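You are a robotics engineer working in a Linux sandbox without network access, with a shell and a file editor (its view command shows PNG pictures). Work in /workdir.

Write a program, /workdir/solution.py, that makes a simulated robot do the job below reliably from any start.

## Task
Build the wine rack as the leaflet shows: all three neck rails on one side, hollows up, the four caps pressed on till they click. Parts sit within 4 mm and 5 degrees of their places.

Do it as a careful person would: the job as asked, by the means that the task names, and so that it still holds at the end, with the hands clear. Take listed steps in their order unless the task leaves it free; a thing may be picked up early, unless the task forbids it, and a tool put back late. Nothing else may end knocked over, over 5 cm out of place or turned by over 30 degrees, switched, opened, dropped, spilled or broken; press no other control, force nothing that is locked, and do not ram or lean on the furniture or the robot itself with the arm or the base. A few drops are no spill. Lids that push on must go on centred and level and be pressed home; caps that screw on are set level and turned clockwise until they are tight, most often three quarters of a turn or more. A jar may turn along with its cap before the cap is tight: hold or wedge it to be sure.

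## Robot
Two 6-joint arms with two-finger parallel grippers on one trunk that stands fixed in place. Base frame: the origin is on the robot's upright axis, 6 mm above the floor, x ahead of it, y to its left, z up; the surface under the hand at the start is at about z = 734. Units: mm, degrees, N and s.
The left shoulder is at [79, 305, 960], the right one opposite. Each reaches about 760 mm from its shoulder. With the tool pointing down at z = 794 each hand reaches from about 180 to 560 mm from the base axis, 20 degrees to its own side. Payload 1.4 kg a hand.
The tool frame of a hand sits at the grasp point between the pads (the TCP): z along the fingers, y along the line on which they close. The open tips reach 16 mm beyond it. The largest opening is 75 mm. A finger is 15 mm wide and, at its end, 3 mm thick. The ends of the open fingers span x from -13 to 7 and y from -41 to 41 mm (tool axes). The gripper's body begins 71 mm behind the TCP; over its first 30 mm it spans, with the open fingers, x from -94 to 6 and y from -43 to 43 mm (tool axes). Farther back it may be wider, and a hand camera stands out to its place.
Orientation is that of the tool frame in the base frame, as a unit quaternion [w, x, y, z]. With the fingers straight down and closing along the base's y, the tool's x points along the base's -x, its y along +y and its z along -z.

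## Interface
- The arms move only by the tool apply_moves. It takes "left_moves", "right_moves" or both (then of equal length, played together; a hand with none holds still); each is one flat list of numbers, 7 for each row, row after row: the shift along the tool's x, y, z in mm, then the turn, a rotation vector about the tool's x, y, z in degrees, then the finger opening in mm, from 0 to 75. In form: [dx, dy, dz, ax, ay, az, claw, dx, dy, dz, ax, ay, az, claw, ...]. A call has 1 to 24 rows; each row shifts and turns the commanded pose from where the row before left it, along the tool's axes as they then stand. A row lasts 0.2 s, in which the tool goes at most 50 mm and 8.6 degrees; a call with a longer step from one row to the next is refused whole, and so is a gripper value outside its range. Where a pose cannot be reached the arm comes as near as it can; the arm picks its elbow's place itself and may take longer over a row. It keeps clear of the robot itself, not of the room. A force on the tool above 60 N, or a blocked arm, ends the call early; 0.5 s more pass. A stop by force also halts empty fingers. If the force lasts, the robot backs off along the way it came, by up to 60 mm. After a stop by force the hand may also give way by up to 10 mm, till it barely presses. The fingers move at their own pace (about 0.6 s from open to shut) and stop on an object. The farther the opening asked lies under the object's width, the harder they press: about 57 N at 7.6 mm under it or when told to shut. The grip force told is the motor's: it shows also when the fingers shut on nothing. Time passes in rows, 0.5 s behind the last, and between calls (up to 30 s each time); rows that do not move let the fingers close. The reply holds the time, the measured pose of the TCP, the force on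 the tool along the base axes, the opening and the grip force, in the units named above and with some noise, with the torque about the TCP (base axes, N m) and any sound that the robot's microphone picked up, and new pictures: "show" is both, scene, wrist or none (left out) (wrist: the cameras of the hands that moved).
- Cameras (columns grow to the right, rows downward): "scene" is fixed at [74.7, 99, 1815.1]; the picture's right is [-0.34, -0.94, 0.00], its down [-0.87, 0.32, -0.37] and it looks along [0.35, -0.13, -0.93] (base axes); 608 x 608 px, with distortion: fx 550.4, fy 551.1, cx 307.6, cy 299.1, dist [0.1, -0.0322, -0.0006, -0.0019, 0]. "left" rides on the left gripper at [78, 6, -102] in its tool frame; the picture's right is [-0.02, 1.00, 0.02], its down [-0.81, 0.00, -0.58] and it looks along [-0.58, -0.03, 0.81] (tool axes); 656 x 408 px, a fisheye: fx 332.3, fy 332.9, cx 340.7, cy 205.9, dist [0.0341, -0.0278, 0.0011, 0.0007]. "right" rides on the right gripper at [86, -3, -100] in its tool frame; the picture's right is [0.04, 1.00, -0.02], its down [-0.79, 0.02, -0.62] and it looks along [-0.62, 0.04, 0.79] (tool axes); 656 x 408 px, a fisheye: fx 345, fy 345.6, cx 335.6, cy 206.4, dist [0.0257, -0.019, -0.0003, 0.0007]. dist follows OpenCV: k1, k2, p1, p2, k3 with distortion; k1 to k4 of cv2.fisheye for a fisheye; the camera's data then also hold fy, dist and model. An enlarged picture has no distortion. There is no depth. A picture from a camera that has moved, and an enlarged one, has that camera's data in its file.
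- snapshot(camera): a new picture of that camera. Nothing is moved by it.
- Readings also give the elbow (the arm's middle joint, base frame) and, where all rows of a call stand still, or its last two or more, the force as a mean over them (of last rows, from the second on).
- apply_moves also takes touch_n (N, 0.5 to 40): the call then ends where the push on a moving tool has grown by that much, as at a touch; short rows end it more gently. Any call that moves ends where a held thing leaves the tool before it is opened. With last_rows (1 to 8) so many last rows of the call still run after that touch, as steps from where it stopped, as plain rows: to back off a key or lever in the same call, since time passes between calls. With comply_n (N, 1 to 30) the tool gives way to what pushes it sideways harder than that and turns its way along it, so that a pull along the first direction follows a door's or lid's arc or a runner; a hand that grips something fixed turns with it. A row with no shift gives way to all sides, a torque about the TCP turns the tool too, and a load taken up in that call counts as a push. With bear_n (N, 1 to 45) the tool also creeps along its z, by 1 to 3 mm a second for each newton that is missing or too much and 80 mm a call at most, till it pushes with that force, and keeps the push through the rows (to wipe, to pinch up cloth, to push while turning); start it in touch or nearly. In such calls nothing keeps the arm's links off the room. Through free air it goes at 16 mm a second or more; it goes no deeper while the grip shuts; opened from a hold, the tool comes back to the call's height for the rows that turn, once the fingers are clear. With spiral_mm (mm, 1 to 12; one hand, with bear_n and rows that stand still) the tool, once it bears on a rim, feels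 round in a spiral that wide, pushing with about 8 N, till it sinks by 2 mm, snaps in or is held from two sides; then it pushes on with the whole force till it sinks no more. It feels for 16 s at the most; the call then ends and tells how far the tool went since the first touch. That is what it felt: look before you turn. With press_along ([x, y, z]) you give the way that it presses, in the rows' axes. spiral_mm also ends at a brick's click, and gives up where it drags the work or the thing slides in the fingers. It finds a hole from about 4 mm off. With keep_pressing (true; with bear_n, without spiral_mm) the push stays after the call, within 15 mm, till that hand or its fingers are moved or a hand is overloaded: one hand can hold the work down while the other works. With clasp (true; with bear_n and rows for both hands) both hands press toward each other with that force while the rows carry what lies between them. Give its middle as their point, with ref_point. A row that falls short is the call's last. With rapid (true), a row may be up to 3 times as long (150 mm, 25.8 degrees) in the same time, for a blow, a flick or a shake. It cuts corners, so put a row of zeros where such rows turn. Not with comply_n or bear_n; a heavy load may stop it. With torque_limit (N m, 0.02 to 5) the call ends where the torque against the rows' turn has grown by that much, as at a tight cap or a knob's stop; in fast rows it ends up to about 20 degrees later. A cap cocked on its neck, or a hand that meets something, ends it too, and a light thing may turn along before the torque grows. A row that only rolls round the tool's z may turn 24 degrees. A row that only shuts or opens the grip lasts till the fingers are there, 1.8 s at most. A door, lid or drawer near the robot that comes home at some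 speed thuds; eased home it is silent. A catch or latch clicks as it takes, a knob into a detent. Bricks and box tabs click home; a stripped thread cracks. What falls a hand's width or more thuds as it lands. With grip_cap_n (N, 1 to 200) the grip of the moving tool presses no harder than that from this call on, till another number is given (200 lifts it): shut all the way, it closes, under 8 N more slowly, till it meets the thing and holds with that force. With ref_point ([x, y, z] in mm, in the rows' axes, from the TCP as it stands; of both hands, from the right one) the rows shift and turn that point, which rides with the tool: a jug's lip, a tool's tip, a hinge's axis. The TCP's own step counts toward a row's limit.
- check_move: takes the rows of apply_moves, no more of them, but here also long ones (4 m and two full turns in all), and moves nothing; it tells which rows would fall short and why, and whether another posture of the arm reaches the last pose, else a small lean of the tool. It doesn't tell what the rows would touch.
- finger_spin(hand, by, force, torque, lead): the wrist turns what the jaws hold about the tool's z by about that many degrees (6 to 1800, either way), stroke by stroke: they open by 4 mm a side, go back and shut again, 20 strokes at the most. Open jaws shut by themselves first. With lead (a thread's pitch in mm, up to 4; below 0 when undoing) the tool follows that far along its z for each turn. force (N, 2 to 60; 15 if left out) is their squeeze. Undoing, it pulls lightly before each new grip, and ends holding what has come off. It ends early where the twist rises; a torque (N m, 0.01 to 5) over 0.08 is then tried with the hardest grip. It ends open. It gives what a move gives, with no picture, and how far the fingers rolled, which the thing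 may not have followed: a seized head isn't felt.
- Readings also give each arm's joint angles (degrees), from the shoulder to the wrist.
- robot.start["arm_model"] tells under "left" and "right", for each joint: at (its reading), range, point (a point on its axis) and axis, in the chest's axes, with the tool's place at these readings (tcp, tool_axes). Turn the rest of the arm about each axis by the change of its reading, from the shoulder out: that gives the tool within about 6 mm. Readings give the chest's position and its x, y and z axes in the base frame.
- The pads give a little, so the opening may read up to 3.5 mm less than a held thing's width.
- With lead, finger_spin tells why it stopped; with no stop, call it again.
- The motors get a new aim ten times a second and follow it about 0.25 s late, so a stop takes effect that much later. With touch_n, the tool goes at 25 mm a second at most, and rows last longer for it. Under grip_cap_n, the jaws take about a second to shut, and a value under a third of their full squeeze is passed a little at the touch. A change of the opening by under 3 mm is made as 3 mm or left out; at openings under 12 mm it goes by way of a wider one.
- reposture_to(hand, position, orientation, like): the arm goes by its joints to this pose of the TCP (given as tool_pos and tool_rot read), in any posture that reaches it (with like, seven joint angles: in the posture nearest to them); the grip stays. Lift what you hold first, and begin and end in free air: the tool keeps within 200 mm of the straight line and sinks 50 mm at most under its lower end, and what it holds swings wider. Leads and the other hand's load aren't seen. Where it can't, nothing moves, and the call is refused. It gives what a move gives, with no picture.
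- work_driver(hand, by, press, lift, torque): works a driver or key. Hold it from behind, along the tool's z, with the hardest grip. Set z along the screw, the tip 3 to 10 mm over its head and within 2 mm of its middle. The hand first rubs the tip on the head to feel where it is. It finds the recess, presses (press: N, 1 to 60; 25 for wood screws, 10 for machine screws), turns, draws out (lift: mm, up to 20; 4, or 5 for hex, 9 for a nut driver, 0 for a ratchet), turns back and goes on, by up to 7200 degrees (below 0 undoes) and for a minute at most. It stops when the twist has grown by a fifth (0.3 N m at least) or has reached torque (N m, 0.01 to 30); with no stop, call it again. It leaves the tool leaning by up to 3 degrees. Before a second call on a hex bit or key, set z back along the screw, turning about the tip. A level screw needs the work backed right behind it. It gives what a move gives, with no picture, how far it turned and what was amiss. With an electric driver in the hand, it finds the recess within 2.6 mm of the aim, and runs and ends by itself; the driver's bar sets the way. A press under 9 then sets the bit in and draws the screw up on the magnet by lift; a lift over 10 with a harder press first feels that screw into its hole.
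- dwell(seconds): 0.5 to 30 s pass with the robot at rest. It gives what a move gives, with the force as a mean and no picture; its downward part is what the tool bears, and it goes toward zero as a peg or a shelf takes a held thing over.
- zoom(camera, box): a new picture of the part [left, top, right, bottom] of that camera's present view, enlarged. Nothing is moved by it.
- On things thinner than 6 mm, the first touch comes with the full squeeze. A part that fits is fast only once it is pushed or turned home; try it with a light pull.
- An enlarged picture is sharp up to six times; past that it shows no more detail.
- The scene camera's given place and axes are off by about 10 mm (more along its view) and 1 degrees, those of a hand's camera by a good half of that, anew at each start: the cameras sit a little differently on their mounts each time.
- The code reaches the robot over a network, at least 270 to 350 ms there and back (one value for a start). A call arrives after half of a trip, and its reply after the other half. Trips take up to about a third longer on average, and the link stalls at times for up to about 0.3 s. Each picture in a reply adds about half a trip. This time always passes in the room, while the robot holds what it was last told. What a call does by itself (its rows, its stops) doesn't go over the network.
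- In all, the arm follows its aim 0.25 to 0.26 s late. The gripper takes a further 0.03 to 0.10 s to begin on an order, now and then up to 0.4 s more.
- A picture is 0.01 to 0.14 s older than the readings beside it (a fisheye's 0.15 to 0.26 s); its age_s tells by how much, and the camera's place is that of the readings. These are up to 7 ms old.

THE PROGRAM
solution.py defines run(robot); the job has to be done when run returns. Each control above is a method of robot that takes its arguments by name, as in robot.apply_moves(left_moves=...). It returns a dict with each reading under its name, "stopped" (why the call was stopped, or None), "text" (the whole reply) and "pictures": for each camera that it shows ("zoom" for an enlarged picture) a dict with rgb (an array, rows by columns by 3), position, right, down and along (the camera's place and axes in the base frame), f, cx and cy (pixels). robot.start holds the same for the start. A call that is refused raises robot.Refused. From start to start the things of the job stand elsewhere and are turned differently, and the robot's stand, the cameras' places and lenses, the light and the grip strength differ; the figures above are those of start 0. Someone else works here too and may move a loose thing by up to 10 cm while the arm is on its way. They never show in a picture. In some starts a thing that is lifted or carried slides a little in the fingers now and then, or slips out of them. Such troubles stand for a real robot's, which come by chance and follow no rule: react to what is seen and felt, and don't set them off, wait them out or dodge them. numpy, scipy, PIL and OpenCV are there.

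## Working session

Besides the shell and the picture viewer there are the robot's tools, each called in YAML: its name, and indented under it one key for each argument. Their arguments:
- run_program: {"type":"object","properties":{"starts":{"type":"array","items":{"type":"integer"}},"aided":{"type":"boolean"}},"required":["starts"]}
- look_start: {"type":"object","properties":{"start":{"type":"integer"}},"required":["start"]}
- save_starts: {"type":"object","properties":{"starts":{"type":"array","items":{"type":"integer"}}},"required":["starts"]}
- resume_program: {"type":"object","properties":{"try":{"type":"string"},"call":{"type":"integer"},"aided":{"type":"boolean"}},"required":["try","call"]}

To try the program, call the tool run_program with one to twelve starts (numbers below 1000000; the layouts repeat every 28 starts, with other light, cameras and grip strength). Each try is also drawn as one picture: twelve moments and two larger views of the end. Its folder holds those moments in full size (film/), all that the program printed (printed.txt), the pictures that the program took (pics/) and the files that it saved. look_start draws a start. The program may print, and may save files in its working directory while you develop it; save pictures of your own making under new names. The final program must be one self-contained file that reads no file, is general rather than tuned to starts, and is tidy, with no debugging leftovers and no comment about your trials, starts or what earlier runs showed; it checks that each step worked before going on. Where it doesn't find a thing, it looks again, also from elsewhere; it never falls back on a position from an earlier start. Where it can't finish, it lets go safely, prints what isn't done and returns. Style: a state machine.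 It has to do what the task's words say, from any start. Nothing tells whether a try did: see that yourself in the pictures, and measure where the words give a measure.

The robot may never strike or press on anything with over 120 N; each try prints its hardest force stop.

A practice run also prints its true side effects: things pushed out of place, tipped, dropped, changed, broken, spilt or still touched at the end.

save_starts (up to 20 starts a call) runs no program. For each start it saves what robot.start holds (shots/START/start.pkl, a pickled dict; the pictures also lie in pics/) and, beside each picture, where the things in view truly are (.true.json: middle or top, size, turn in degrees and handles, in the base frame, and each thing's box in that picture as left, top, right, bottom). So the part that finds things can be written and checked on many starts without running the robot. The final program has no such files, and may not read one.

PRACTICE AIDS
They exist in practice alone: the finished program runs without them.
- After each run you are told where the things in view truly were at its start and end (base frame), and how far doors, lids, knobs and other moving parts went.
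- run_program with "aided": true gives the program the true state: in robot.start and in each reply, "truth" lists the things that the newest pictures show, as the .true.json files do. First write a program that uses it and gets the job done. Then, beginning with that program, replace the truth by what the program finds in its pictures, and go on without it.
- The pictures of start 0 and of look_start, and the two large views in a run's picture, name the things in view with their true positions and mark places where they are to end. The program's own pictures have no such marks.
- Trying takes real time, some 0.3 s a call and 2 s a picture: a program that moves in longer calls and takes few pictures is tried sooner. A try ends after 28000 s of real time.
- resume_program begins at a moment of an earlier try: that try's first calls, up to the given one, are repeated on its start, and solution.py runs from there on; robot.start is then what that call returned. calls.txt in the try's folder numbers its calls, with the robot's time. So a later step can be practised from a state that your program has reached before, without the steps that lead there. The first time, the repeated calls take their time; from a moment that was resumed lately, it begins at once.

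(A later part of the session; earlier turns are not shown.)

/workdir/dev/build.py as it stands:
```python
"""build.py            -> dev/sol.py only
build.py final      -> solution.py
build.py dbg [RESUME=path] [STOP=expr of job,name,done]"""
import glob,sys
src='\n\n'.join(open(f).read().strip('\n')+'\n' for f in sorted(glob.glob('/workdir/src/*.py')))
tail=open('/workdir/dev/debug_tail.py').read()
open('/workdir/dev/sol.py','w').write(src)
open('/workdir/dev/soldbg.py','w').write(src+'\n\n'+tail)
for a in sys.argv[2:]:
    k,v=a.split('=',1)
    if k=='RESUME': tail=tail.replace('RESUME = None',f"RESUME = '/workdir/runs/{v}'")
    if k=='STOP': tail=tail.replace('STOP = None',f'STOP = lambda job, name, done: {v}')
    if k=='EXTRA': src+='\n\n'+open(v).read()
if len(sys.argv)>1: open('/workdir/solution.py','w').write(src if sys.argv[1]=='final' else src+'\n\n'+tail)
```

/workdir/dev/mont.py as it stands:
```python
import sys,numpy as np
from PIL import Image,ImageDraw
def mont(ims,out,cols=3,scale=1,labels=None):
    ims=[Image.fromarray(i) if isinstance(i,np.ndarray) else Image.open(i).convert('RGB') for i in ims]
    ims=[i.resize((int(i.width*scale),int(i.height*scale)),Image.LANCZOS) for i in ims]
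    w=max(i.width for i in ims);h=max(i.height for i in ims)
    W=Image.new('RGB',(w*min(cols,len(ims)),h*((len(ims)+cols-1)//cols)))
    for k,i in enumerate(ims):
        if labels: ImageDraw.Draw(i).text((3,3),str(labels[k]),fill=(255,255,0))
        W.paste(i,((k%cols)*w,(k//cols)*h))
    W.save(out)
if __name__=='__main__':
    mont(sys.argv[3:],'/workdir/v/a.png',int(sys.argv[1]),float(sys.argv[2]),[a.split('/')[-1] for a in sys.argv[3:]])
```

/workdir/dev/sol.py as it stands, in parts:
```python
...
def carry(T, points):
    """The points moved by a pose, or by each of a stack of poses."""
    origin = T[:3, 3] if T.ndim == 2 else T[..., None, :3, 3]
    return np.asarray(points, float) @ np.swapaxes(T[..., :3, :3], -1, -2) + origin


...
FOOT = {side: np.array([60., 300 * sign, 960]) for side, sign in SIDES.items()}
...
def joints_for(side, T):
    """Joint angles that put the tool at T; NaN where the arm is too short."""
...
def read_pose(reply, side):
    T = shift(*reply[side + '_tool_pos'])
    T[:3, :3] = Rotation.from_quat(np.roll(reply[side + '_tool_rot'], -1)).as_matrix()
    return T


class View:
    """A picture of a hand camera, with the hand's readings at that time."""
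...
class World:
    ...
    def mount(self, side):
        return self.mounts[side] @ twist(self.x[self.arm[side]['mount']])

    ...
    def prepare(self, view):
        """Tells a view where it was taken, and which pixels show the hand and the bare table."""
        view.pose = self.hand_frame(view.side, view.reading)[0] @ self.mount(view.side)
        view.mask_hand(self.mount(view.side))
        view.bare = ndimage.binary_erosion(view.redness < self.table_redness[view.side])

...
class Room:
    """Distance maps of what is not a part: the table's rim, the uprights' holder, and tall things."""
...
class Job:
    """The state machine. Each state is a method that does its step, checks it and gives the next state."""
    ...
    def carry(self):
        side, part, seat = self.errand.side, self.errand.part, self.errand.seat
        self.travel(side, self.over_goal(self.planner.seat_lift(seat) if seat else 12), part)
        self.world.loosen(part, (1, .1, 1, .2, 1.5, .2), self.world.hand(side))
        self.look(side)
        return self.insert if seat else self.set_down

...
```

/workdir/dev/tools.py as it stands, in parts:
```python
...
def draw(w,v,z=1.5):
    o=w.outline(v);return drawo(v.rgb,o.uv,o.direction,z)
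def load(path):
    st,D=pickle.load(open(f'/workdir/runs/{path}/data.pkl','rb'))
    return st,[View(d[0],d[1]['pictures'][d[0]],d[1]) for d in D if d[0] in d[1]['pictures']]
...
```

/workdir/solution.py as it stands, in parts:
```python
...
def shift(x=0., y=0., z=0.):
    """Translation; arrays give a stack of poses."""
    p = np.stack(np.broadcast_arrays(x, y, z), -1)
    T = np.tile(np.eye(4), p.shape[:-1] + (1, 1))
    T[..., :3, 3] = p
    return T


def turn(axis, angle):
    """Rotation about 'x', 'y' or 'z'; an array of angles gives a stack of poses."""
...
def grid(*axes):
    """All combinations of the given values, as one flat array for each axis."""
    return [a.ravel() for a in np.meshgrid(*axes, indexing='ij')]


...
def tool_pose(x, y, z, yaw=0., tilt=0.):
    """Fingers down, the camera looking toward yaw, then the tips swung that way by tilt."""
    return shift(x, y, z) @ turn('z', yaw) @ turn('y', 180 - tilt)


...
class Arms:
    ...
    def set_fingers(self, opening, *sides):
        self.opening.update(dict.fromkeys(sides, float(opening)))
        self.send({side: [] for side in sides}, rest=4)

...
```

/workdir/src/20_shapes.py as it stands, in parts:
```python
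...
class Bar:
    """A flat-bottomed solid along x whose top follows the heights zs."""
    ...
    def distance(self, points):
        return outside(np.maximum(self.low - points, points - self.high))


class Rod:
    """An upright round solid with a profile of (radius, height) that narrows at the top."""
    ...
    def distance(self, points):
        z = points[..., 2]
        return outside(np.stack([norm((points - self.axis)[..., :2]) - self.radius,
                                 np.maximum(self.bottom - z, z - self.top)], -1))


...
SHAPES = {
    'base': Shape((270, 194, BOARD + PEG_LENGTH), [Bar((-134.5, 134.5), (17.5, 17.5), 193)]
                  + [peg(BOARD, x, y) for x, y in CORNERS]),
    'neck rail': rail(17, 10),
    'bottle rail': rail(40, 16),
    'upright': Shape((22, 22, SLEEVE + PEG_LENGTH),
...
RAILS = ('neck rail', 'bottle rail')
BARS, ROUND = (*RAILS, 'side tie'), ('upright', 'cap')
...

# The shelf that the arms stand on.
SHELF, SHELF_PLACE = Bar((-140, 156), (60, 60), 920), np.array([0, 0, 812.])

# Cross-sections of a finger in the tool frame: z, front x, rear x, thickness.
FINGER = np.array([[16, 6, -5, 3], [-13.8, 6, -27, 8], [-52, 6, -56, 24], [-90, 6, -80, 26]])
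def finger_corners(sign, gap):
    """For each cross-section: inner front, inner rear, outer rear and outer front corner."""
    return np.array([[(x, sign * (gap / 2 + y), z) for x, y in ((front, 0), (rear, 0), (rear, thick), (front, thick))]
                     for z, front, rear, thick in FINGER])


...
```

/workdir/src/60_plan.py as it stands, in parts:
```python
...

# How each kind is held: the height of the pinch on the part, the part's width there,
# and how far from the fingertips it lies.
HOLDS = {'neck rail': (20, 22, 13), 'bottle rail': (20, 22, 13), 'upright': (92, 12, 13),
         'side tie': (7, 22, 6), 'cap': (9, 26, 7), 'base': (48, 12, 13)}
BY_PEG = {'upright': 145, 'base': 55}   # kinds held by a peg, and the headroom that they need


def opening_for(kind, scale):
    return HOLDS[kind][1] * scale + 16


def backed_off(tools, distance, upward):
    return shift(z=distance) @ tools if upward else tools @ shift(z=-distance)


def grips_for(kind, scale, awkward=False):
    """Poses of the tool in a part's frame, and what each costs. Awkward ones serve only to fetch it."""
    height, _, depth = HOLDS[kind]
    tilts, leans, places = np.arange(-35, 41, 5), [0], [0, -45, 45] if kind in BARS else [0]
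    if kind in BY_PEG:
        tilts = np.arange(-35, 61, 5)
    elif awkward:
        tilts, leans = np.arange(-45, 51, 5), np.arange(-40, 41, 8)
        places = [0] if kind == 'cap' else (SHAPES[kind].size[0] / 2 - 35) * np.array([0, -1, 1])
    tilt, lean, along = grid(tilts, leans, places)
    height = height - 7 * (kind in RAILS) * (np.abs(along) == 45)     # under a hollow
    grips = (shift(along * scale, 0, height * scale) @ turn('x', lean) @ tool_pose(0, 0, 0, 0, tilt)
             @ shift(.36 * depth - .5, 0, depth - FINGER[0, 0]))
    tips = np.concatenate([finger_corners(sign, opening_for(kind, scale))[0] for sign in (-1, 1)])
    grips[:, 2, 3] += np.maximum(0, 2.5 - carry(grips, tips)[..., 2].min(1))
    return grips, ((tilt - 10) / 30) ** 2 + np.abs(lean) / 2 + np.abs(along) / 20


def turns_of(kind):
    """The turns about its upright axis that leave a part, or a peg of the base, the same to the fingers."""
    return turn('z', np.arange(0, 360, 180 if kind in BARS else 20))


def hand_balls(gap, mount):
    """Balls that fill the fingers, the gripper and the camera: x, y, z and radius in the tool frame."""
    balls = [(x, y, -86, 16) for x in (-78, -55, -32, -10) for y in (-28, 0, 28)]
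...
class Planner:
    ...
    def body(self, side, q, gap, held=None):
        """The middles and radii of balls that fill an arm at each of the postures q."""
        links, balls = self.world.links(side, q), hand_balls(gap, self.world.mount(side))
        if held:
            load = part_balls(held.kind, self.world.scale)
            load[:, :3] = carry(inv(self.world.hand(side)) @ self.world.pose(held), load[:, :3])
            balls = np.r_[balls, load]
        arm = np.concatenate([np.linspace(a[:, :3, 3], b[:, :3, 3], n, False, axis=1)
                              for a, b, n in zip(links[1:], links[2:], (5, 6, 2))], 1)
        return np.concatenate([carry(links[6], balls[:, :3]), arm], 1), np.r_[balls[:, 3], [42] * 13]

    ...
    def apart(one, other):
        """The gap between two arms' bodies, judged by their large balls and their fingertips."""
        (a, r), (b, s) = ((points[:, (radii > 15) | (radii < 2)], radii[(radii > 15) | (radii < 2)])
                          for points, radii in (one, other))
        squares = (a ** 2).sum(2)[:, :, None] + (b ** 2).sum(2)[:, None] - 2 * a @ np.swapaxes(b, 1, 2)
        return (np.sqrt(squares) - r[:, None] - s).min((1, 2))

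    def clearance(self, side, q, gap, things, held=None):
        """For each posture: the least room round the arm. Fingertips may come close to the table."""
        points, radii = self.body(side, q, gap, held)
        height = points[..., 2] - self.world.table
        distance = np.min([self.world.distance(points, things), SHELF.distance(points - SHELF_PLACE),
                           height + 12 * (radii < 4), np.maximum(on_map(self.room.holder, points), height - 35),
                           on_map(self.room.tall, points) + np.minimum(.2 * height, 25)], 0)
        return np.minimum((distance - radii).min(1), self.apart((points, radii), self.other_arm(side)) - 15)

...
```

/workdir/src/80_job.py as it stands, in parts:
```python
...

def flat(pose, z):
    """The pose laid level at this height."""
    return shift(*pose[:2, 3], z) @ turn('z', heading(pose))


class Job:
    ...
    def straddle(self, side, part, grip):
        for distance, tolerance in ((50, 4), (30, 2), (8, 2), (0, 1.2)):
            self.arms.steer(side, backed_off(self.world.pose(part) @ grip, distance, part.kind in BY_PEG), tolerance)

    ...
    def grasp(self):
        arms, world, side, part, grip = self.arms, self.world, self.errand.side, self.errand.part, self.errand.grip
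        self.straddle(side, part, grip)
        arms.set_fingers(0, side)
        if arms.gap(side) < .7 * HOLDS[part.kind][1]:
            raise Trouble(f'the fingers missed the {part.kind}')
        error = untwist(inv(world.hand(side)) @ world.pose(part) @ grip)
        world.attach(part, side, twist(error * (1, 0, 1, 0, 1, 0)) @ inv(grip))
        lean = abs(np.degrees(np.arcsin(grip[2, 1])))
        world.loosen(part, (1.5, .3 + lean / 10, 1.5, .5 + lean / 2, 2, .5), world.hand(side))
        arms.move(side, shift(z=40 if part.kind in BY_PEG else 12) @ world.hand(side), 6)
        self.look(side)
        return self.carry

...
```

run_program:
  starts: [3,17,1]

```text
start 3: the program ran to its end; ended at 199 s after 72 calls; force stops 0; side effects: the hand isn't clear of rack tie; picture: runs/010_start3/film.png
truly, at the start (base frame, mm): wine rack base middle [458.0, 122.0, 770.0], turned 105.0 degrees; neck rail middle [562.0, 439.0, 749.0], turned 89.0 degrees; bottle rail middle [316.0, 394.0, 749.0], turned 88.0 degrees; rack upright middle [459.0, -107.0, 804.0], turned 112.0 degrees; rack upright middle [479.0, -191.0, 804.0], turned -171.0 degrees; rack upright middle [506.0, -235.0, 804.0], turned -62.0 degrees; rack upright middle [523.0, -275.0, 804.0], turned 78.0 degrees; neck rail middle [435.0, 466.0, 749.0], turned 90.0 degrees; bottle rail middle [499.0, 434.0, 749.0], turned -94.0 degrees; rack upright middle [519.0, -84.0, 804.0], turned -147.0 degrees; rack upright middle [538.0, -169.0, 804.0], turned -81.0 degrees; rack upright middle [566.0, -217.0, 804.0], turned 166.0 degrees; rack upright middle [563.0, -251.0, 804.0], turned -148.0 degrees; neck rail middle [362.0, 412.0, 749.0], turned -94.0 degrees; bottle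 rail middle [237.0, 345.0, 749.0], turned 92.0 degrees; side tie middle [324.0, -205.0, 738.0], turned 25.0 degrees
truly, at the end (base frame, mm): wine rack base middle [367.0, 93.0, 770.0], turned 127.0 degrees; neck rail middle [562.0, 439.0, 749.0], turned 89.0 degrees; bottle rail middle [316.0, 394.0, 749.0], turned 88.0 degrees; rack upright middle [459.0, -107.0, 804.0], turned 112.0 degrees; rack upright middle [479.0, -191.0, 804.0], turned -171.0 degrees; rack upright middle [506.0, -235.0, 804.0], turned -62.0 degrees; rack upright middle [523.0, -275.0, 804.0], turned 78.0 degrees; neck rail middle [435.0, 466.0, 749.0], turned 90.0 degrees; bottle rail middle [499.0, 434.0, 749.0], turned -94.0 degrees; rack upright middle [519.0, -84.0, 804.0], turned -147.0 degrees; rack upright middle [538.0, -169.0, 804.0], turned -81.0 degrees; rack upright middle [566.0, -217.0, 804.0], turned 166.0 degrees; rack upright middle [563.0, -251.0, 804.0], turned -148.0 degrees; neck rail middle [362.0, 412.0, 749.0], turned -94.0 degrees; bottle rail middle [237.0, 345.0, 749.0], turned 92.0 degrees; side tie middle [324.0, -205.0, 738.0], turned 25.0 degrees

start 17: the program ran to its end; ended at 566 s after 229 calls; force stops 0; side effects: rack post is still touched; picture: runs/010_start17/film.png
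truly, at the start (base frame, mm): wine rack base middle [396.0, 225.0, 773.0], turned -92.0 degrees; neck rail middle [199.0, 464.0, 753.0], turned -79.0 degrees; bottle rail middle [362.0, 506.0, 753.0], turned -90.0 degrees; rack upright middle [437.0, 33.0, 806.0], turned 152.0 degrees; rack upright middle [426.0, -17.0, 806.0], turned -117.0 degrees; rack upright middle [407.0, -70.0, 806.0], turned -1.0 degrees; rack upright middle [414.0, -128.0, 806.0], turned -160.0 degrees; neck rail middle [506.0, 545.0, 753.0], turned 104.0 degrees; bottle rail middle [433.0, 545.0, 753.0], turned -76.0 degrees; rack upright middle [488.0, 1.0, 806.0], turned -49.0 degrees; rack upright middle [470.0, -69.0, 806.0], turned -73.0 degrees; rack upright middle [472.0, -122.0, 806.0], turned 156.0 degrees; rack upright middle [447.0, -162.0, 806.0], turned 124.0 degrees; neck rail middle [319.0, 498.0, 753.0], turned -87.0 degrees; bottle rail middle [254.0, 519.0, 753.0], turned -82.0 degrees; side tie middle [291.0, -136.0, 743.0], turned -100.0 degrees
truly, at the end (base frame, mm): wine rack base middle [334.0, 178.0, 773.0], turned -71.0 degrees; neck rail middle [406.0, 203.0, 771.0], turned 109.0 degrees; bottle rail middle [362.0, 506.0, 753.0], turned -90.0 degrees; rack upright middle [371.0, 304.0, 848.0], turned -160.0 degrees; rack upright middle [242.0, 245.0, 892.0], turned -91.0 degrees; rack upright middle [407.0, -70.0, 806.0], turned -1.0 degrees; rack upright middle [414.0, -128.0, 806.0], turned -160.0 degrees; neck rail middle [506.0, 545.0, 753.0], turned 104.0 degrees; bottle rail middle [433.0, 545.0, 753.0], turned -76.0 degrees; rack upright middle [488.0, 1.0, 806.0], turned -49.0 degrees; rack upright middle [470.0, -69.0, 806.0], turned -73.0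 degrees; rack upright middle [472.0, -122.0, 806.0], turned 156.0 degrees; rack upright middle [447.0, -162.0, 806.0], turned 124.0 degrees; neck rail middle [319.0, 498.0, 753.0], turned -87.0 degrees; bottle rail middle [262.0, 153.0, 771.0], turned 109.0 degrees; side tie middle [291.0, -136.0, 743.0], turned -100.0 degrees

start 1: the program ran to its end; ended at 858 s after 353 calls; force stops 0; side effects: the hand isn't clear of rack body; picture: runs/010_start1/film.png
truly, at the start (base frame, mm): wine rack base middle [611.0, 2.0, 783.0], turned -168.0 degrees; neck rail middle [216.0, 456.0, 763.0], turned -80.0 degrees; bottle rail middle [544.0, 390.0, 763.0], turned -85.0 degrees; rack upright middle [353.0, -178.0, 816.0], turned 172.0 degrees; rack upright middle [363.0, -260.0, 816.0], turned -17.0 degrees; rack upright middle [391.0, -280.0, 816.0], turned -90.0 degrees; rack upright middle [401.0, -338.0, 816.0], turned 118.0 degrees; neck rail middle [421.0, 199.0, 763.0], turned -18.0 degrees; bottle rail middle [369.0, 379.0, 763.0], turned -91.0 degrees; rack upright middle [410.0, -192.0, 816.0], turned -103.0 degrees; rack upright middle [438.0, -214.0, 816.0], turned 86.0 degrees; rack upright middle [437.0, -280.0, 816.0], turned 152.0 degrees; rack upright middle [457.0, -314.0, 816.0], turned -26.0 degrees; neck rail middle [458.0, 357.0, 763.0], turned 96.0 degrees; bottle rail middle [499.0, 387.0, 763.0], turned -82.0 degrees; side tie middle [220.0, -184.0, 752.0], turned 88.0 degrees
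truly, at the end (base frame, mm): wine rack base middle [363.0, 32.0, 783.0], turned 148.0 degrees; neck rail middle [322.0, -35.0, 780.0], turned 148.0 degrees; bottle rail middle [544.0, 390.0, 763.0], turned -85.0 degrees; rack upright middle [497.0, 41.0, 859.0], turned -161.0 degrees; rack upright middle [415.0, -92.0, 859.0], turned 50.0 degrees; rack upright middle [391.0, -280.0, 816.0], turned -90.0 degrees; rack upright middle [401.0, -338.0, 816.0], turned 118.0 degrees; neck rail middle [321.0, -35.0, 881.0], turned -32.0 degrees; bottle rail middle [404.0, 98.0, 780.0], turned 148.0 degrees; rack upright middle [311.0, 155.0, 859.0], turned -75.0 degrees; rack upright middle [229.0, 22.0, 859.0], turned 133.0 degrees; rack upright middle [437.0, -280.0, 816.0], turned 152.0 degrees; rack upright middle [457.0, -314.0, 816.0], turned -26.0 degrees; neck rail middle [458.0, 357.0, 763.0], turned 96.0 degrees; bottle rail middle [404.0, 98.0, 881.0], turned 148.0 degrees; side tie middle [220.0, -184.0, 752.0], turned 88.0 degrees
```

```bash
cd /workdir/runs && cut -c1-220 010_start3/printed.txt | grep -v '^$' | sed -n '38,200p'; echo; grep -v '^$' 010_start17/printed.txt | tail -75 | cut -c1-220
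```

```text
  37 r11 gap75.1 F[-1.3 2.3 -2.1] 
    see base(893,0.97)[1.3 -0.8 -0.9 0.0 -0.0 0.2] low: s1.0032
    see base(634,0.98)[0.2 -0.2 -0.1 -0.1 0.0 -0.0] low: s1.0033
    see base(370,0.98)[-1.1 0.2 0.0 -0.0 0.1 -0.1] low: s1.0034
    see base(1137,0.98)[0.8 0.0 0.0 -0.0 -0.1 0.0] low: s1.0033
    see base(776,0.99)[0.7 -0.6 0.2 -0.0 0.0 0.1] low: s1.0029
    see base(1137,0.99)[-1.0 1.1 -0.2 0.0 -0.0 -0.2] low: s1.0029
    see base(680,0.99)[0.9 -0.9 -0.2 0.0 0.0 0.3] low: s1.0029
    see base(791,0.99)[-2.2 2.0 0.4 0.0 0.1 -0.3] low: s1.0030
    see base(586,0.98)[-1.0 -0.4 -0.1 -0.0 0.1 0.0] low: c17(94,0.48) s1.0030
    see base(0,0.00)[-0.7 -1.3 1.4 -0.1 -0.1 -0.0] low: s1.0032
    see base(0,0.00)[1.2 1.4 0.0 0.1 -0.1 0.1] low: s1.0031
    see base(494,0.99)[0.7 0.3 -0.2 -0.1 0.1 0.1] low: s1.0032
    see base(1027,0.98)[-1.4 -1.3 -0.1 0.0 -0.1 -0.2] low: s1.0035
    see base(670,0.87)[0.0 0.5 0.5 0.0 -0.0 0.0] low: c17(110,0.42) s1.0033
    see base(495,0.91)[0.0 -0.5 -0.6 -0.0 0.1 -0.1] low: s1.0035
    see base(120,0.96)[1.8 1.4 0.2 0.0 -0.0 0.2] low: s1.0034
CHOOSE #37 done 0 t102 
SLIDE_BASE #37 done 0 t102 
  38 l4 gap28.6 F[-0.6 -0.3 -0.3] 
  39 l24 gap28.6 F[-5.8 -3.6 -2.3] 
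  40 l24 gap28.6 F[-6.6 0.5 0.2] 
  41 l2 gap28.6 F[-4.9 0.4 0.1] 
    see base(1159,0.98)[0.5 0.4 0.2 -0.1 0.0 -0.2] low: s1.0031
  42 l5 gap28.6 F[0.7 -0.3 0.8] 
  43 l5 gap28.6 F[-0.1 -0.6 1.6] 
  44 l3 gap28.6 F[-1.4 -0.1 1.6] 
  45 r4 gap27.5 F[0.5 -0.6 0.2] 
  46 r19 gap27.5 F[1.5 -0.2 2.3] 
  47 r19 gap27.5 F[-0.9 -0.8 1.6] 
  48 r19 gap27.5 F[-2.4 -2.7 0.7] 
  49 r2 gap27.5 F[-2.0 -1.8 0.4] 
    see base(1354,0.92)[1.0 1.6 0.0 0.0 0.0 0.1] low: s1.0033
  50 r5 gap27.5 F[0.5 0.1 1.7] 
  51 r3 gap27.5 F[-1.2 -0.8 0.4] 
  52 r5 gap27.5 F[-0.0 -0.3 2.3] 
  53 r3 gap27.5 F[-0.0 -0.1 1.8] 
  54 l4 gap11.5 F[-0.3 -0.0 0.4] r4 gap11.5 F[-0.3 -0.7 1.2] 
  55 l17 gap11.5 F[2.4 0.4 -3.4] r17 gap11.5 F[4.5 3.9 0.1] 
  56 l4 gap11.5 F[3.3 -0.3 -0.1] 
  57 r3 gap11.5 F[-3.4 -2.8 0.4] 
  58 l4 gap27.5 F[2.7 -0.0 -0.9] r4 gap27.5 F[-0.3 -0.0 -0.1] 
  59 l7 gap27.5 F[0.1 0.6 -2.3] 
  60 l2 gap27.5 F[-0.1 0.6 -1.6] 
    see base(1148,1.00)[-0.1 -3.9 0.1 0.1 -0.0 -0.5] low: s1.0032
  61 r7 gap27.5 F[1.2 1.2 -2.6] 
  62 r2 gap27.5 F[0.5 0.8 -0.9] 
    see base(1346,0.98)[-0.4 -0.9 1.0 -0.1 -0.0 -0.1] low: s1.0030
CHOOSE #62 done 0 t162 
REACH #62 done 0 t163 right side tie cost 10 tilt 14 lean -16 at [-4.2 2.5 24.9] from [649.8 -270.6 734.7] to spot [402.3 -366.3 734.7]
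  63 l19 gap27.5 F[3.5 2.5 1.3] 
  64 l19 gap27.5 F[0.5 0.3 -0.4] 
  65 r4 gap38.5 F[-0.3 -0.3 -1.4] grip[-198.5 280.6 -109.2 -7.5 9.1 36.7] 
  66 r21 gap38.5 F[-1.2 -1.0 0.9] grip[-189.7 75.4 -172.0 3.5 -0.9 6.6] 
  67 r21 gap38.5 F[-2.0 0.3 0.9] grip[1.1 -0.4 -51.5 0.2 -0.1 0.4] 
  68 r2 gap38.5 F[-0.8 -0.1 0.7] grip[1.0 -0.4 -51.5 0.2 -0.1 0.4] 
    see base(38,1.00)[-3.5 -1.1 1.1 -0.2 0.1 -0.2] side tie(510,0.59)[-2.9 -3.1 2.2 -0.3 -0.1 -0.4] low: s1.0033
GRASP #68 done 0 t178 
  69 r4 gap38.5 F[-10.7 -1.0 1.3] grip[-0.8 0.4 -29.4 -0.2 0.2 -0.4] 
  70 r5 gap38.5 F[-8.7 -0.9 1.0] grip[0.0 -0.7 -8.6 -0.3 -0.2 -0.3] 
  71 r3 gap38.5 F[-7.8 -0.8 1.4] grip[-0.6 0.3 0.5 0.3 -0.2 0.1] 
  72 r4 gap0.0 F[-2.1 -0.4 1.3] grip[-0.6 -1.7 -0.7 0.8 -0.1 0.3] 
TROUBLE the fingers missed the side tie ['grasp']
Trouble the fingers missed the side tie
END t182 cpu39

  179 l3 gap20.2 F[0.9 -0.8 0.1] goal[0.5 -0.0 56.2 0.2 -0.3 0.2] 
  180 l3 gap20.2 F[-0.9 0.8 -1.5] goal[-0.2 -0.3 56.5 0.0 0.2 0.2] 
  181 l3 gap20.2 F[-0.3 -0.6 -1.6] goal[-0.0 0.4 57.3 0.0 0.0 0.2] 
  182 l6 gap20.2 F[-0.2 -0.4 3.2] goal[1.0 -0.9 50.0 -0.0 -0.3 0.0] 
  183 l6 gap20.2 F[0.1 0.1 0.9] goal[1.1 -0.9 39.0 -0.1 -0.2 0.0] 
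  184 l6 gap20.2 F[-1.7 1.2 1.1] goal[0.8 -0.4 29.2 -0.1 -0.2 0.1] 
  185 l6 gap20.2 F[-0.1 -0.5 1.2] goal[0.5 -0.6 19.3 -0.1 -0.2 0.1] 
  186 l6 gap20.2 F[-1.3 0.6 0.8] goal[0.7 -0.5 9.1 -0.1 -0.2 0.1] 
  187 l6 gap20.2 F[-1.0 0.8 3.0] goal[1.0 -0.8 0.1 -0.1 -0.2 0.1] 
  188 l2 gap20.2 F[-0.9 0.3 2.3] goal[0.9 -0.8 0.0 -0.1 -0.2 0.1] 
    see base(209,0.99)[-0.1 -0.4 -0.0 -0.0 -0.0 -0.1] bottle rail(508,0.93)[-0.1 0.0 0.0 0.1 0.0 -0.0] low: s0.9516
RELEASE #188 done 1 t439 
  189 l3 gap20.2 F[2.0 -2.6 -2.3] goal[0.4 -0.6 1.6 -0.2 -0.4 0.4] 
  190 l4 gap37.2 F[1.1 -1.3 -0.8] goal[-0.2 -0.9 1.4 -0.1 -0.3 0.3] 
  191 l5 gap37.2 F[0.1 -0.5 -2.4] 
  192 l2 gap37.2 F[0.0 -0.1 -1.6] 
    see base(298,0.97)[0.4 0.9 0.3 0.0 -0.0 0.3] bottle rail(716,0.80)[0.1 -0.9 0.0 -0.1 -0.0 0.3] low: s0.9516
CHOOSE #192 done 2 t445 
REACH #192 done 2 t446 left upright cost 0 tilt 20 lean 0 at [-3.8 3.2 88.9] from [434.7 24.4 748.6] to seat [375.3 296.2 790.0]
  193 l4 gap27.2 F[0.2 -0.3 -1.8] grip[208.7 -14.5 -43.1 5.5 20.0 31.3] 
  194 l22 gap27.2 F[-1.1 0.8 0.3] grip[-17.3 0.7 -49.9 0.3 0.1 0.1] 
  195 l2 gap27.2 F[0.8 -0.7 0.6] grip[-17.1 1.3 -50.0 0.2 0.2 0.1] 
    see base(0,0.00)[0.3 0.0 0.2 0.0 -0.0 -0.0] upright(392,1.00)[-0.1 0.4 0.0 0.0 0.1 -0.0] low: s0.9516
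GRASP #195 done 2 t452 
  196 l5 gap27.2 F[0.5 -0.5 1.4] grip[-9.6 0.7 -27.7 0.2 0.1 0.1] 
  197 l5 gap27.2 F[1.8 -0.9 1.0] grip[-3.1 -0.1 -6.9 -0.2 -0.1 -0.2] 
  198 l3 gap27.2 F[-2.4 1.9 1.1] grip[0.1 0.4 0.4 -0.1 -0.0 -0.2] 
  199 l4 gap10.3 F[0.0 -0.2 0.2] grip[0.1 0.4 0.3 -0.1 -0.0 -0.2] 
  200 l9 gap10.3 F[0.2 -0.6 -2.4] goal[-160.9 -226.4 -2.6 -0.1 -0.1 -48.2] 
  201 l2 gap10.3 F[0.1 -0.2 -1.6] goal[-160.9 -226.4 -2.6 -0.1 -0.1 -48.2] 
    see base(0,0.00)[-0.7 -0.0 0.2 -0.0 0.1 -0.1] upright(297,1.00)[-0.3 0.3 0.4 -0.1 -0.0 0.0] low: s0.9516
CARRY #201 done 2 t464 
  202 l16 gap10.2 F[0.7 -0.7 0.5] goal[-56.4 -157.0 37.3 -5.9 -1.5 -22.2] 
  203 l16 gap10.2 F[3.0 -0.6 0.1] goal[0.2 0.0 35.7 0.1 0.1 -0.3] 
  204 l2 gap10.2 F[1.4 -0.1 -0.7] goal[0.3 0.0 35.5 0.1 0.1 -0.3] 
    see base(176,0.99)[0.9 -0.9 0.2 -0.0 -0.0 0.1] upright(298,1.00)[-0.1 0.1 -0.0 0.0 0.1 0.0] low: s0.9516
INSERT #204 done 2 t476 
  205 l3 gap10.2 F[-0.5 -0.4 1.6] goal[0.1 0.3 30.1 0.2 0.3 0.0] 
  206 l3 gap10.2 F[1.1 0.1 1.1] goal[-0.1 0.1 25.5 -0.2 -0.0 -0.0] 
  207 l2 gap10.2 F[1.2 -0.2 0.8] goal[-0.0 0.2 25.5 -0.2 -0.0 -0.0] 
    see base(154,0.97)[-0.2 0.0 -0.2 -0.0 -0.0 -0.0] upright(297,1.00)[0.0 -0.0 0.0 -0.0 -0.0 0.0] low: s0.9516
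  208 l3 gap10.2 F[-0.4 0.0 1.0] goal[0.5 -0.2 25.3 -0.3 -0.2 0.0] 
  209 l3 gap10.2 F[-1.0 0.8 0.5] goal[0.2 -0.0 24.8 0.0 -0.3 -0.2] 
  210 l5 gap10.2 F[0.3 -0.4 1.8] goal[-0.1 0.7 15.8 0.2 0.2 0.3] 
  211 l5 gap10.2 F[-0.1 0.4 1.7] goal[-0.6 0.5 6.9 0.3 0.3 0.2] 
  212 l5 gap10.2 F[-0.1 0.4 9.7] goal[-0.9 0.7 0.1 0.4 0.3 0.1] 
  213 l2 gap10.2 F[-0.0 -0.1 9.5] goal[-0.9 0.8 0.1 0.4 0.3 0.1] 
    see base(144,0.99)[0.1 1.0 -0.6 0.1 -0.0 -0.1] upright(297,0.98)[0.3 -0.1 -0.1 -0.0 -0.1 -0.0] low: s0.9517
RELEASE #213 done 2 t496 
  214 l3 gap10.2 F[-3.3 -0.9 -0.4] goal[0.9 1.1 2.2 0.3 0.1 0.3] 
  215 l4 gap27.2 F[-0.8 -0.6 0.4] goal[0.7 0.9 2.2 0.3 0.1 0.3] 
  216 l5 gap27.2 F[-0.1 -0.1 -2.3] 
  217 l2 gap27.2 F[-0.0 0.1 -1.4] 
    see base(122,1.00)[-0.3 -0.8 0.5 -0.1 0.0 0.0] upright(534,0.99)[0.6 -0.3 0.7 -0.1 -0.0 0.0] low: s0.9516
CHOOSE #217 done 3 t504 
REACH #217 done 3 t504 left upright cost 0 tilt 20 lean 0 at [-3.8 3.2 88.9] from [422.8 -25.5 748.5] to seat [231.0 250.0 789.9]
  218 l4 gap27.2 F[0.3 -0.2 -1.5] grip[207.6 208.7 -146.6 -16.8 0.6 -46.0] 
  219 l20 gap27.2 F[3.1 -1.0 0.5] grip[63.0 130.6 -130.6 -6.7 0.4 -17.2] 
  220 l20 gap27.2 F[-4.3 4.1 -0.3] grip[-16.4 1.0 -48.5 0.3 0.2 0.2] 
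  221 l2 gap27.2 F[-3.1 3.1 -0.5] grip[-16.3 1.0 -48.5 0.2 0.2 0.2] 
    see base(0,0.00)[-0.4 0.4 -0.3 -0.0 -0.0 -0.1] upright(396,0.96)[-0.7 -0.8 -0.3 0.0 -0.0 -0.1] low: s0.9516
GRASP #221 done 3 t515 
  222 l5 gap27.2 F[-0.5 0.6 1.2] grip[-11.2 0.3 -29.0 -0.1 -0.2 -0.2] 
  223 l5 gap27.2 F[0.0 0.1 1.5] grip[-2.9 0.0 -8.0 -0.1 -0.2 -0.2] 
  224 l3 gap27.2 F[-2.4 2.7 1.0] grip[0.7 0.3 0.4 -0.1 -0.2 -0.1] 
  225 l4 gap10.3 F[0.2 -0.1 0.9] grip[0.8 0.7 0.4 -0.1 -0.1 0.2] 
  226 l9 gap10.3 F[0.6 0.1 -2.4] goal[41.8 -334.1 -4.0 0.2 0.1 -29.0] 
  227 l2 gap10.3 F[0.3 -0.1 -1.7] goal[41.6 -334.1 -4.1 0.2 0.1 -29.0] 
    see base(0,0.00)[-0.5 0.4 0.4 0.0 0.0 -0.1] upright(298,0.98)[-0.4 0.2 0.1 -0.0 0.1 0.0] low: s0.9516
CARRY #227 done 3 t526 
  228 l20 gap10.2 F[1.8 -2.1 1.0] goal[53.7 -144.2 68.4 0.2 0.2 -13.5] 
  229 l20 gap10.2 F[0.9 -1.5 0.6] goal[8.4 -14.4 44.0 -0.1 0.2 -1.6] left hand out of reach, approached as far as the arm can: row 16 (row 16: the arm would meet the robot's body; short by 9.0 mm and 1.0 degrees) 
TROUBLE a pose was out of reach ['carry', 'travel', 'follow', 'send']
Trouble a pose was out of reach
END t538 cpu55
```

```bash
cd /workdir/dev && cat > rt.py <<'EOF'
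# tools for runs made with the debug tail
from tools import *
import glob,soldbg,sol
from PIL import Image
np.set_printoptions(suppress=True,precision=2,linewidth=200,floatmode='maxprec')
def rec(run):
    st,R=pickle.load(open(f'/workdir/runs/{run}/rec.pkl','rb'));return {r[0]:r for r in R}
def ck(run,n):
    f=[f for f in sorted(glob.glob(f'/workdir/runs/{run}/ck*.pkl')) if int(f.split('/ck')[1][:4])<=n][-1]
    class U(pickle.Unpickler):
        def persistent_load(s,name): return getattr(sol,name)
    job=Job.__new__(Job);job.__dict__=U(open(f,'rb')).load()
    job.planner.room=Room.__new__(Room);job.planner.room.__dict__=pickle.loads(soldbg._zl.decompress(open(f'/workdir/runs/{run}/room.pkl','rb').read()))
    return job
def getview(run,R,n,off=0):
    r=R[n][3];side=list(r['pictures'])[0]
    return View(side,{**r['pictures'][side],'rgb':np.array(Image.open(f'/workdir/runs/{run}/pics/{n-off:03d}_{side}.png').convert('RGB'))},r)
def show(run,ns,z=1.2,cols=2,off=0):
    R=rec(run);ims=[]
    for n in ns:
        n,c=n if isinstance(n,tuple) else (n,n)
        w=ck(run,c).world;v=getview(run,R,n,off);w.readings[v.side]=v.reading;w.prepare(v);ims.append(draw(w,v,z))
    mont(ims,'/workdir/v/a.png',cols,1,ns)
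EOF
python - <<'EOF'
from rt import *
show('010_start3',[68,(27,37)])
R=rec('010_start17');j=ck('010_start17',229);T=read_pose(R[229][3],'left');print(T,joints_for('left',T));print(carry(T@j.world.mount('left'),(0,0,-10))-FOOT['left'],j.world.mounts['left'][:3,3])
EOF
```

```text
Traceback (most recent call last):
  File "<stdin>", line 2, in <module>
  File "/workdir/dev/rt.py", line 22, in show
    w=ck(run,c).world;v=getview(run,R,n,off);w.readings[v.side]=v.reading;w.prepare(v);ims.append(draw(w,v,z))
                        ~~~~~~~^^^^^^^^^^^^^
  File "/workdir/dev/rt.py", line 17, in getview
    return View(side,{**r['pictures'][side],'rgb':np.array(Image.open(f'/workdir/runs/{run}/pics/{n-off:03d}_{side}.png').convert('RGB'))},r)
                                                           ~~~~~~~~~~^^^^^^^^^^^^^^^^^^^^^^^^^^^^^^^^^^^^^^^^^^^^^^^^^^^^
FileNotFoundError: [Errno 2] No such file or directory: '/workdir/runs/010_start3/pics/068_right.png'
```

```bash
cd /workdir/runs && ls 010_start3/pics | grep png | tr '\n' ' '; echo; ls 010_start1/pics | grep png | tr '\n' ' '; ls 010_start1 | tr '\n' ' '; head -8 010_start3/calls.txt | cut -c1-200; tail -3 010_start3/calls.txt | cut -c1-200; du -sh 010_start1; grep END 010*/printed.txt
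```

```text
000_left.png 000_right.png 000_scene.png 003_left.png 006_left.png 009_left.png 011_left.png 014_left.png 017_left.png 019_left.png 022_left.png 028_right.png 030_right.png 033_right.png 036_right.png 038_right.png 041_right.png 043_right.png 046_right.png 055_left.png 065_right.png 078_left.png 081_right.png 089_right.png 
000_left.png 000_right.png 000_scene.png 003_left.png 006_left.png 009_left.png 011_left.png 014_left.png 017_left.png 019_left.png 022_left.png 028_right.png 030_right.png 033_right.png 036_right.png 038_right.png 041_right.png 043_right.png 046_right.png 056_right.png 064_right.png 068_right.png 075_right.png 084_left.png 091_left.png 095_left.png 101_left.png 107_left.png 116_right.png 129_left.png 131_right.png 138_right.png 145_right.png 150_right.png 158_right.png 165_left.png 171_left.png 176_left.png 180_left.png 188_left.png 192_left.png 197_left.png 203_left.png 207_left.png 210_left.png 219_left.png 224_left.png 227_left.png 233_left.png 236_left.png 240_left.png 245_left.png 249_left.png 254_left.png 260_left.png 263_left.png 268_left.png 274_left.png 278_left.png 286_right.png 292_right.png 295_right.png 298_right.png 304_right.png 308_right.png 313_right.png 319_right.png 321_right.png 324_right.png 329_right.png 334_right.png 338_right.png 345_right.png 349_right.png 356_right.png 364_right.png 368_right.png 376_left.png 382_left.png 385_left.png 389_left.png 397_left.png 401_left.png calls.txt ck0037_choose.pkl ck0042_grasp.pkl ck0051_set_down.pkl ck0057_choose.pkl ck0063_grasp.pkl ck0072_set_down.pkl ck0078_choose.pkl ck0103_choose.pkl ck0109_grasp.pkl ck0119_set_down.pkl ck0126_choose.pkl ck0132_grasp.pkl ck0142_insert.pkl ck0157_choose.pkl ck0161_grasp.pkl ck0170_insert.pkl ck0186_choose.pkl ck0189_grasp.pkl ck0197_insert.pkl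 ck0210_choose.pkl ck0214_grasp.pkl ck0223_insert.pkl ck0237_choose.pkl ck0244_grasp.pkl ck0252_insert.pkl ck0265_choose.pkl ck0269_grasp.pkl ck0277_insert.pkl ck0289_choose.pkl ck0293_grasp.pkl ck0303_insert.pkl ck0322_choose.pkl ck0329_grasp.pkl ck0338_insert.pkl ck0353_choose.pkl film film.png pics printed.txt rec.pkl room.pkl solution.py 1 2.9 s apply_moves
2 4.7 s apply_moves
3 5.9 s apply_moves
4 8.8 s apply_moves
5 10.1 s apply_moves
6 12.0 s apply_moves
7 13.2 s apply_moves
8 16.4 s apply_moves
70 195.3 s apply_moves
71 196.7 s apply_moves
72 198.6 s apply_moves
43M	010_start1
010_start1/printed.txt:END t891 cpu63
010_start17/printed.txt:END t538 cpu55
010_start3/printed.txt:END t182 cpu39
```

```bash
cd /workdir/dev && python - <<'EOF'
s=open('rt.py').read()
s=s.replace("""    return View(side,{**r['pictures'][side],'rgb':np.array(Image.open(f'/workdir/runs/{run}/pics/{n-off:03d}_{side}.png').convert('RGB'))},r)""",
"""    fs=sorted(glob.glob(f'/workdir/runs/{run}/pics/*.png'),key=lambda f:int(f.split('/')[-1].split('_')[0]));ks=[k for k in R if R[k][3]['pictures']]
    f=fs[ks.index(n)-len(ks)];assert side in f
    return View(side,{**r['pictures'][side],'rgb':np.array(Image.open(f).convert('RGB'))},r)""")
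open('rt.py','w').write(s)
from rt import *
show('010_start3',[68,(27,37)])
R=rec('010_start17');j=ck('010_start17',229);T=read_pose(R[229][3],'left');print(T,joints_for('left',T));print(carry(T@j.world.mount('left'),(0,0,-10))-FOOT['left'],j.world.mounts['left'][:3,3])
EOF
```

```text
[[ -0.93   0.21   0.31 237.6 ]
 [  0.19   0.98  -0.07 248.1 ]
 [ -0.32  -0.    -0.95 919.7 ]
 [  0.     0.     0.     1.  ]] [-16.53 -26.89 138.37  50.06  -1.44  -4.44]
[70.38 -8.09 35.17] [  82.95   12.73 -103.1 ]
```

View /workdir/v/a.png

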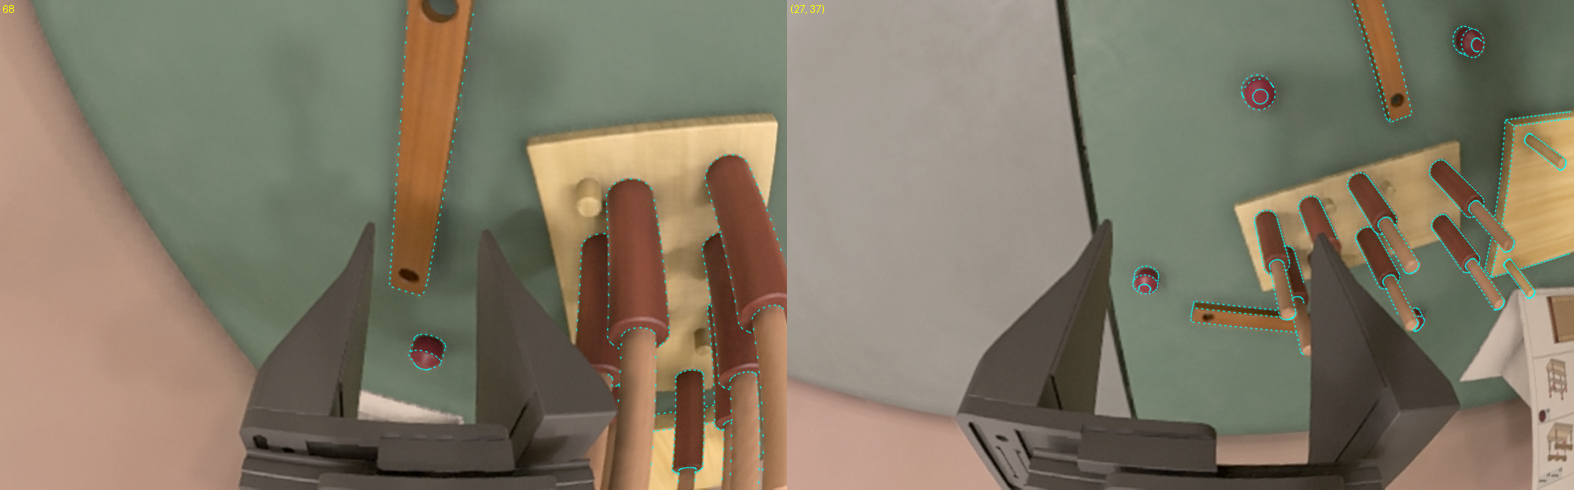

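```bash
cd /workdir && python - <<'EOF'
p='src/60_plan.py';s=open(p).read()
a=s.index("# How each kind is held");b=s.index("def turns_of")
s=s[:a]+'''# How each kind is held: the height of the pinch on the part, the part's width there,
# how far from the fingertips the pinch lies, and the height at which the pinched sides end.
HOLDS = {'neck rail': (20, 22, 13, 34), 'bottle rail': (20, 22, 13, 34), 'upright': (92, 12, 13, 126),
         'side tie': (7, 22, 6, 12), 'cap': (9, 26, 7, 19), 'base': (48, 12, 13, 74)}
BY_PEG = {'upright': 145, 'base': 55}   # kinds held by a peg, and the headroom that they need


def opening_for(kind, scale):
    return HOLDS[kind][1] * scale + 16


def lean_of(grip):
    return np.degrees(np.abs(np.arcsin(grip[..., 2, 1])))


def backed_off(tools, distance, upward):
    return shift(z=distance) @ tools if upward else tools @ shift(z=-distance)


def grips_for(kind, scale, awkward=False):
    """Poses of the tool in a part's frame, and what each costs. Awkward ones serve only to fetch it."""
    height, width, depth, top = HOLDS[kind] * np.array([scale, scale, 1, scale])
    tilts, leans, places = np.arange(-35, 41, 5), [0], [0, -45, 45] if kind in BARS else [0]
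    if kind in BY_PEG:
        tilts = np.arange(-35, 61, 5)
    elif awkward:
        tilts, leans = np.arange(-45, 51, 5), np.arange(-40, 41, 4 if kind == 'cap' else 8)
        places = [0] if kind == 'cap' else (SHAPES[kind].size[0] / 2 - 35) * np.array([0, -1, 1])
    tilt, lean, along = grid(tilts, leans, places)
    height = height - 7 * (kind in RAILS) * (np.abs(along) == 45)     # under a hollow
    grips = (shift(along * scale, 0, height) @ turn('x', lean) @ tool_pose(0, 0, 0, 0, tilt)
             @ shift(.36 * depth - .5, 0, depth - FINGER[0, 0]))
    tip = carry(grips, finger_corners(1, 0)[0, :2])[..., 2].min(1)
    slope = np.tan(np.radians(np.abs(lean)))
    lift = np.maximum(0, np.maximum(2.5, 1 + (width / 2 + 5) * slope) - tip)
    grips = shift(0, -lift * np.sign(lean) * slope, lift) @ grips
    cost = ((tilt - 10) / 30) ** 2 + np.abs(lean) / 2 + np.abs(along) / 20
    pinches = tip + lift + width / 2 * slope < top - 3
    return grips[pinches], cost[pinches]


'''+s[b:]
s=s.replace("""        return np.minimum((distance - radii).min(1), self.apart(""","""        hand = radii < LINK_RADIUS
        for pedestal in PEDESTALS:
            distance[:, hand] = np.minimum(distance[:, hand], pedestal.distance(points[:, hand]))
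        return np.minimum((distance - radii).min(1), self.apart(""")
s=s.replace("[42] * 13]","[LINK_RADIUS] * 13]")
open(p,'w').write(s)
p='src/20_shapes.py';s=open(p).read()
s=s.replace("""# The shelf that the arms stand on.
SHELF, SHELF_PLACE = Bar((-140, 156), (60, 60), 920), np.array([0, 0, 812.])
""","""# The shelf and the pedestals that the arms stand on.
SHELF, SHELF_PLACE = Bar((-140, 156), (60, 60), 920), np.array([0, 0, 812.])
PEDESTALS = [Rod([(60, 872), (60, 1020)], *foot[:2]) for foot in FOOT.values()]
LINK_RADIUS = 42.
""")
open(p,'w').write(s)
p='src/80_job.py';s=open(p).read()
s=s.replace("""        for distance, tolerance in ((50, 4), (30, 2), (8, 2), (0, 1.2)):
""","""        for distance, tolerance in ((50, 4), (30, 2), (5, 2), (0, 1.2)):
            if not distance and lean_of(grip) > 1:
                self.arms.set_fingers(HOLDS[part.kind][1] * self.world.scale + 5 + lean_of(grip) * RAIL_SLACK[part.kind in RAILS], side)
""").replace("def flat(","RAIL_SLACK = (.1, .3)\n\n\ndef flat(").replace("lean = abs(np.degrees(np.arcsin(grip[2, 1])))","lean = lean_of(grip)")
open(p,'w').write(s)
EOF
python dev/build.py dbg RESUME=010_start1/ck0353_choose.pkl 'STOP=name=="insert" and done>=16' && python -c "
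from solution import *
for k in HOLDS: g,c=grips_for(k,.92,True);print(k,len(g),lean_of(g).max())"
```

```text
neck rail 660 39.99999999999999
bottle rail 660 39.99999999999999
upright 20 0.0
side tie 180 8.0
cap 260 24.000000000000004
base 20 0.0
```

resume_program:
  try: "010_start1"
  call: 353

```text
start 1: the program ran to its end; ended at 1236 s after 170 calls; force stops 0; side effects: the hand isn't clear of rack body; picture: runs/011_start1/film.png
truly, at the start (base frame, mm): wine rack base middle [611.0, 2.0, 783.0], turned -168.0 degrees; neck rail middle [216.0, 456.0, 763.0], turned -80.0 degrees; bottle rail middle [544.0, 390.0, 763.0], turned -85.0 degrees; rack upright middle [353.0, -178.0, 816.0], turned 172.0 degrees; rack upright middle [363.0, -260.0, 816.0], turned -17.0 degrees; rack upright middle [391.0, -280.0, 816.0], turned -90.0 degrees; rack upright middle [401.0, -338.0, 816.0], turned 118.0 degrees; neck rail middle [421.0, 199.0, 763.0], turned -18.0 degrees; bottle rail middle [369.0, 379.0, 763.0], turned -91.0 degrees; rack upright middle [410.0, -192.0, 816.0], turned -103.0 degrees; rack upright middle [438.0, -214.0, 816.0], turned 86.0 degrees; rack upright middle [437.0, -280.0, 816.0], turned 152.0 degrees; rack upright middle [457.0, -314.0, 816.0], turned -26.0 degrees; neck rail middle [458.0, 357.0, 763.0], turned 96.0 degrees; bottle rail middle [499.0, 387.0, 763.0], turned -82.0 degrees; side tie middle [220.0, -184.0, 752.0], turned 88.0 degrees
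truly, at the end (base frame, mm): wine rack base middle [363.0, 32.0, 783.0], turned 148.0 degrees; neck rail middle [322.0, -35.0, 780.0], turned 148.0 degrees; bottle rail middle [546.0, 391.0, 763.0], turned -85.0 degrees; rack upright middle [497.0, 41.0, 859.0], turned -161.0 degrees; rack upright middle [415.0, -92.0, 859.0], turned 50.0 degrees; rack upright middle [311.0, 155.0, 960.0], turned -62.0 degrees; rack upright middle [415.0, -92.0, 960.0], turned 152.0 degrees; neck rail middle [322.0, -35.0, 881.0], turned -32.0 degrees; bottle rail middle [404.0, 98.0, 780.0], turned 148.0 degrees; rack upright middle [311.0, 155.0, 859.0], turned -75.0 degrees; rack upright middle [229.0, 22.0, 859.0], turned 133.0 degrees; rack upright middle [497.0, 41.0, 960.0], turned -162.0 degrees; rack upright middle [229.0, 22.0, 960.0], turned 40.0 degrees; neck rail middle [322.0, -35.0, 983.0], turned 148.0 degrees; bottle rail middle [404.0, 98.0, 881.0], turned 148.0 degrees; side tie middle [220.0, -184.0, 752.0], turned 88.0 degrees
```

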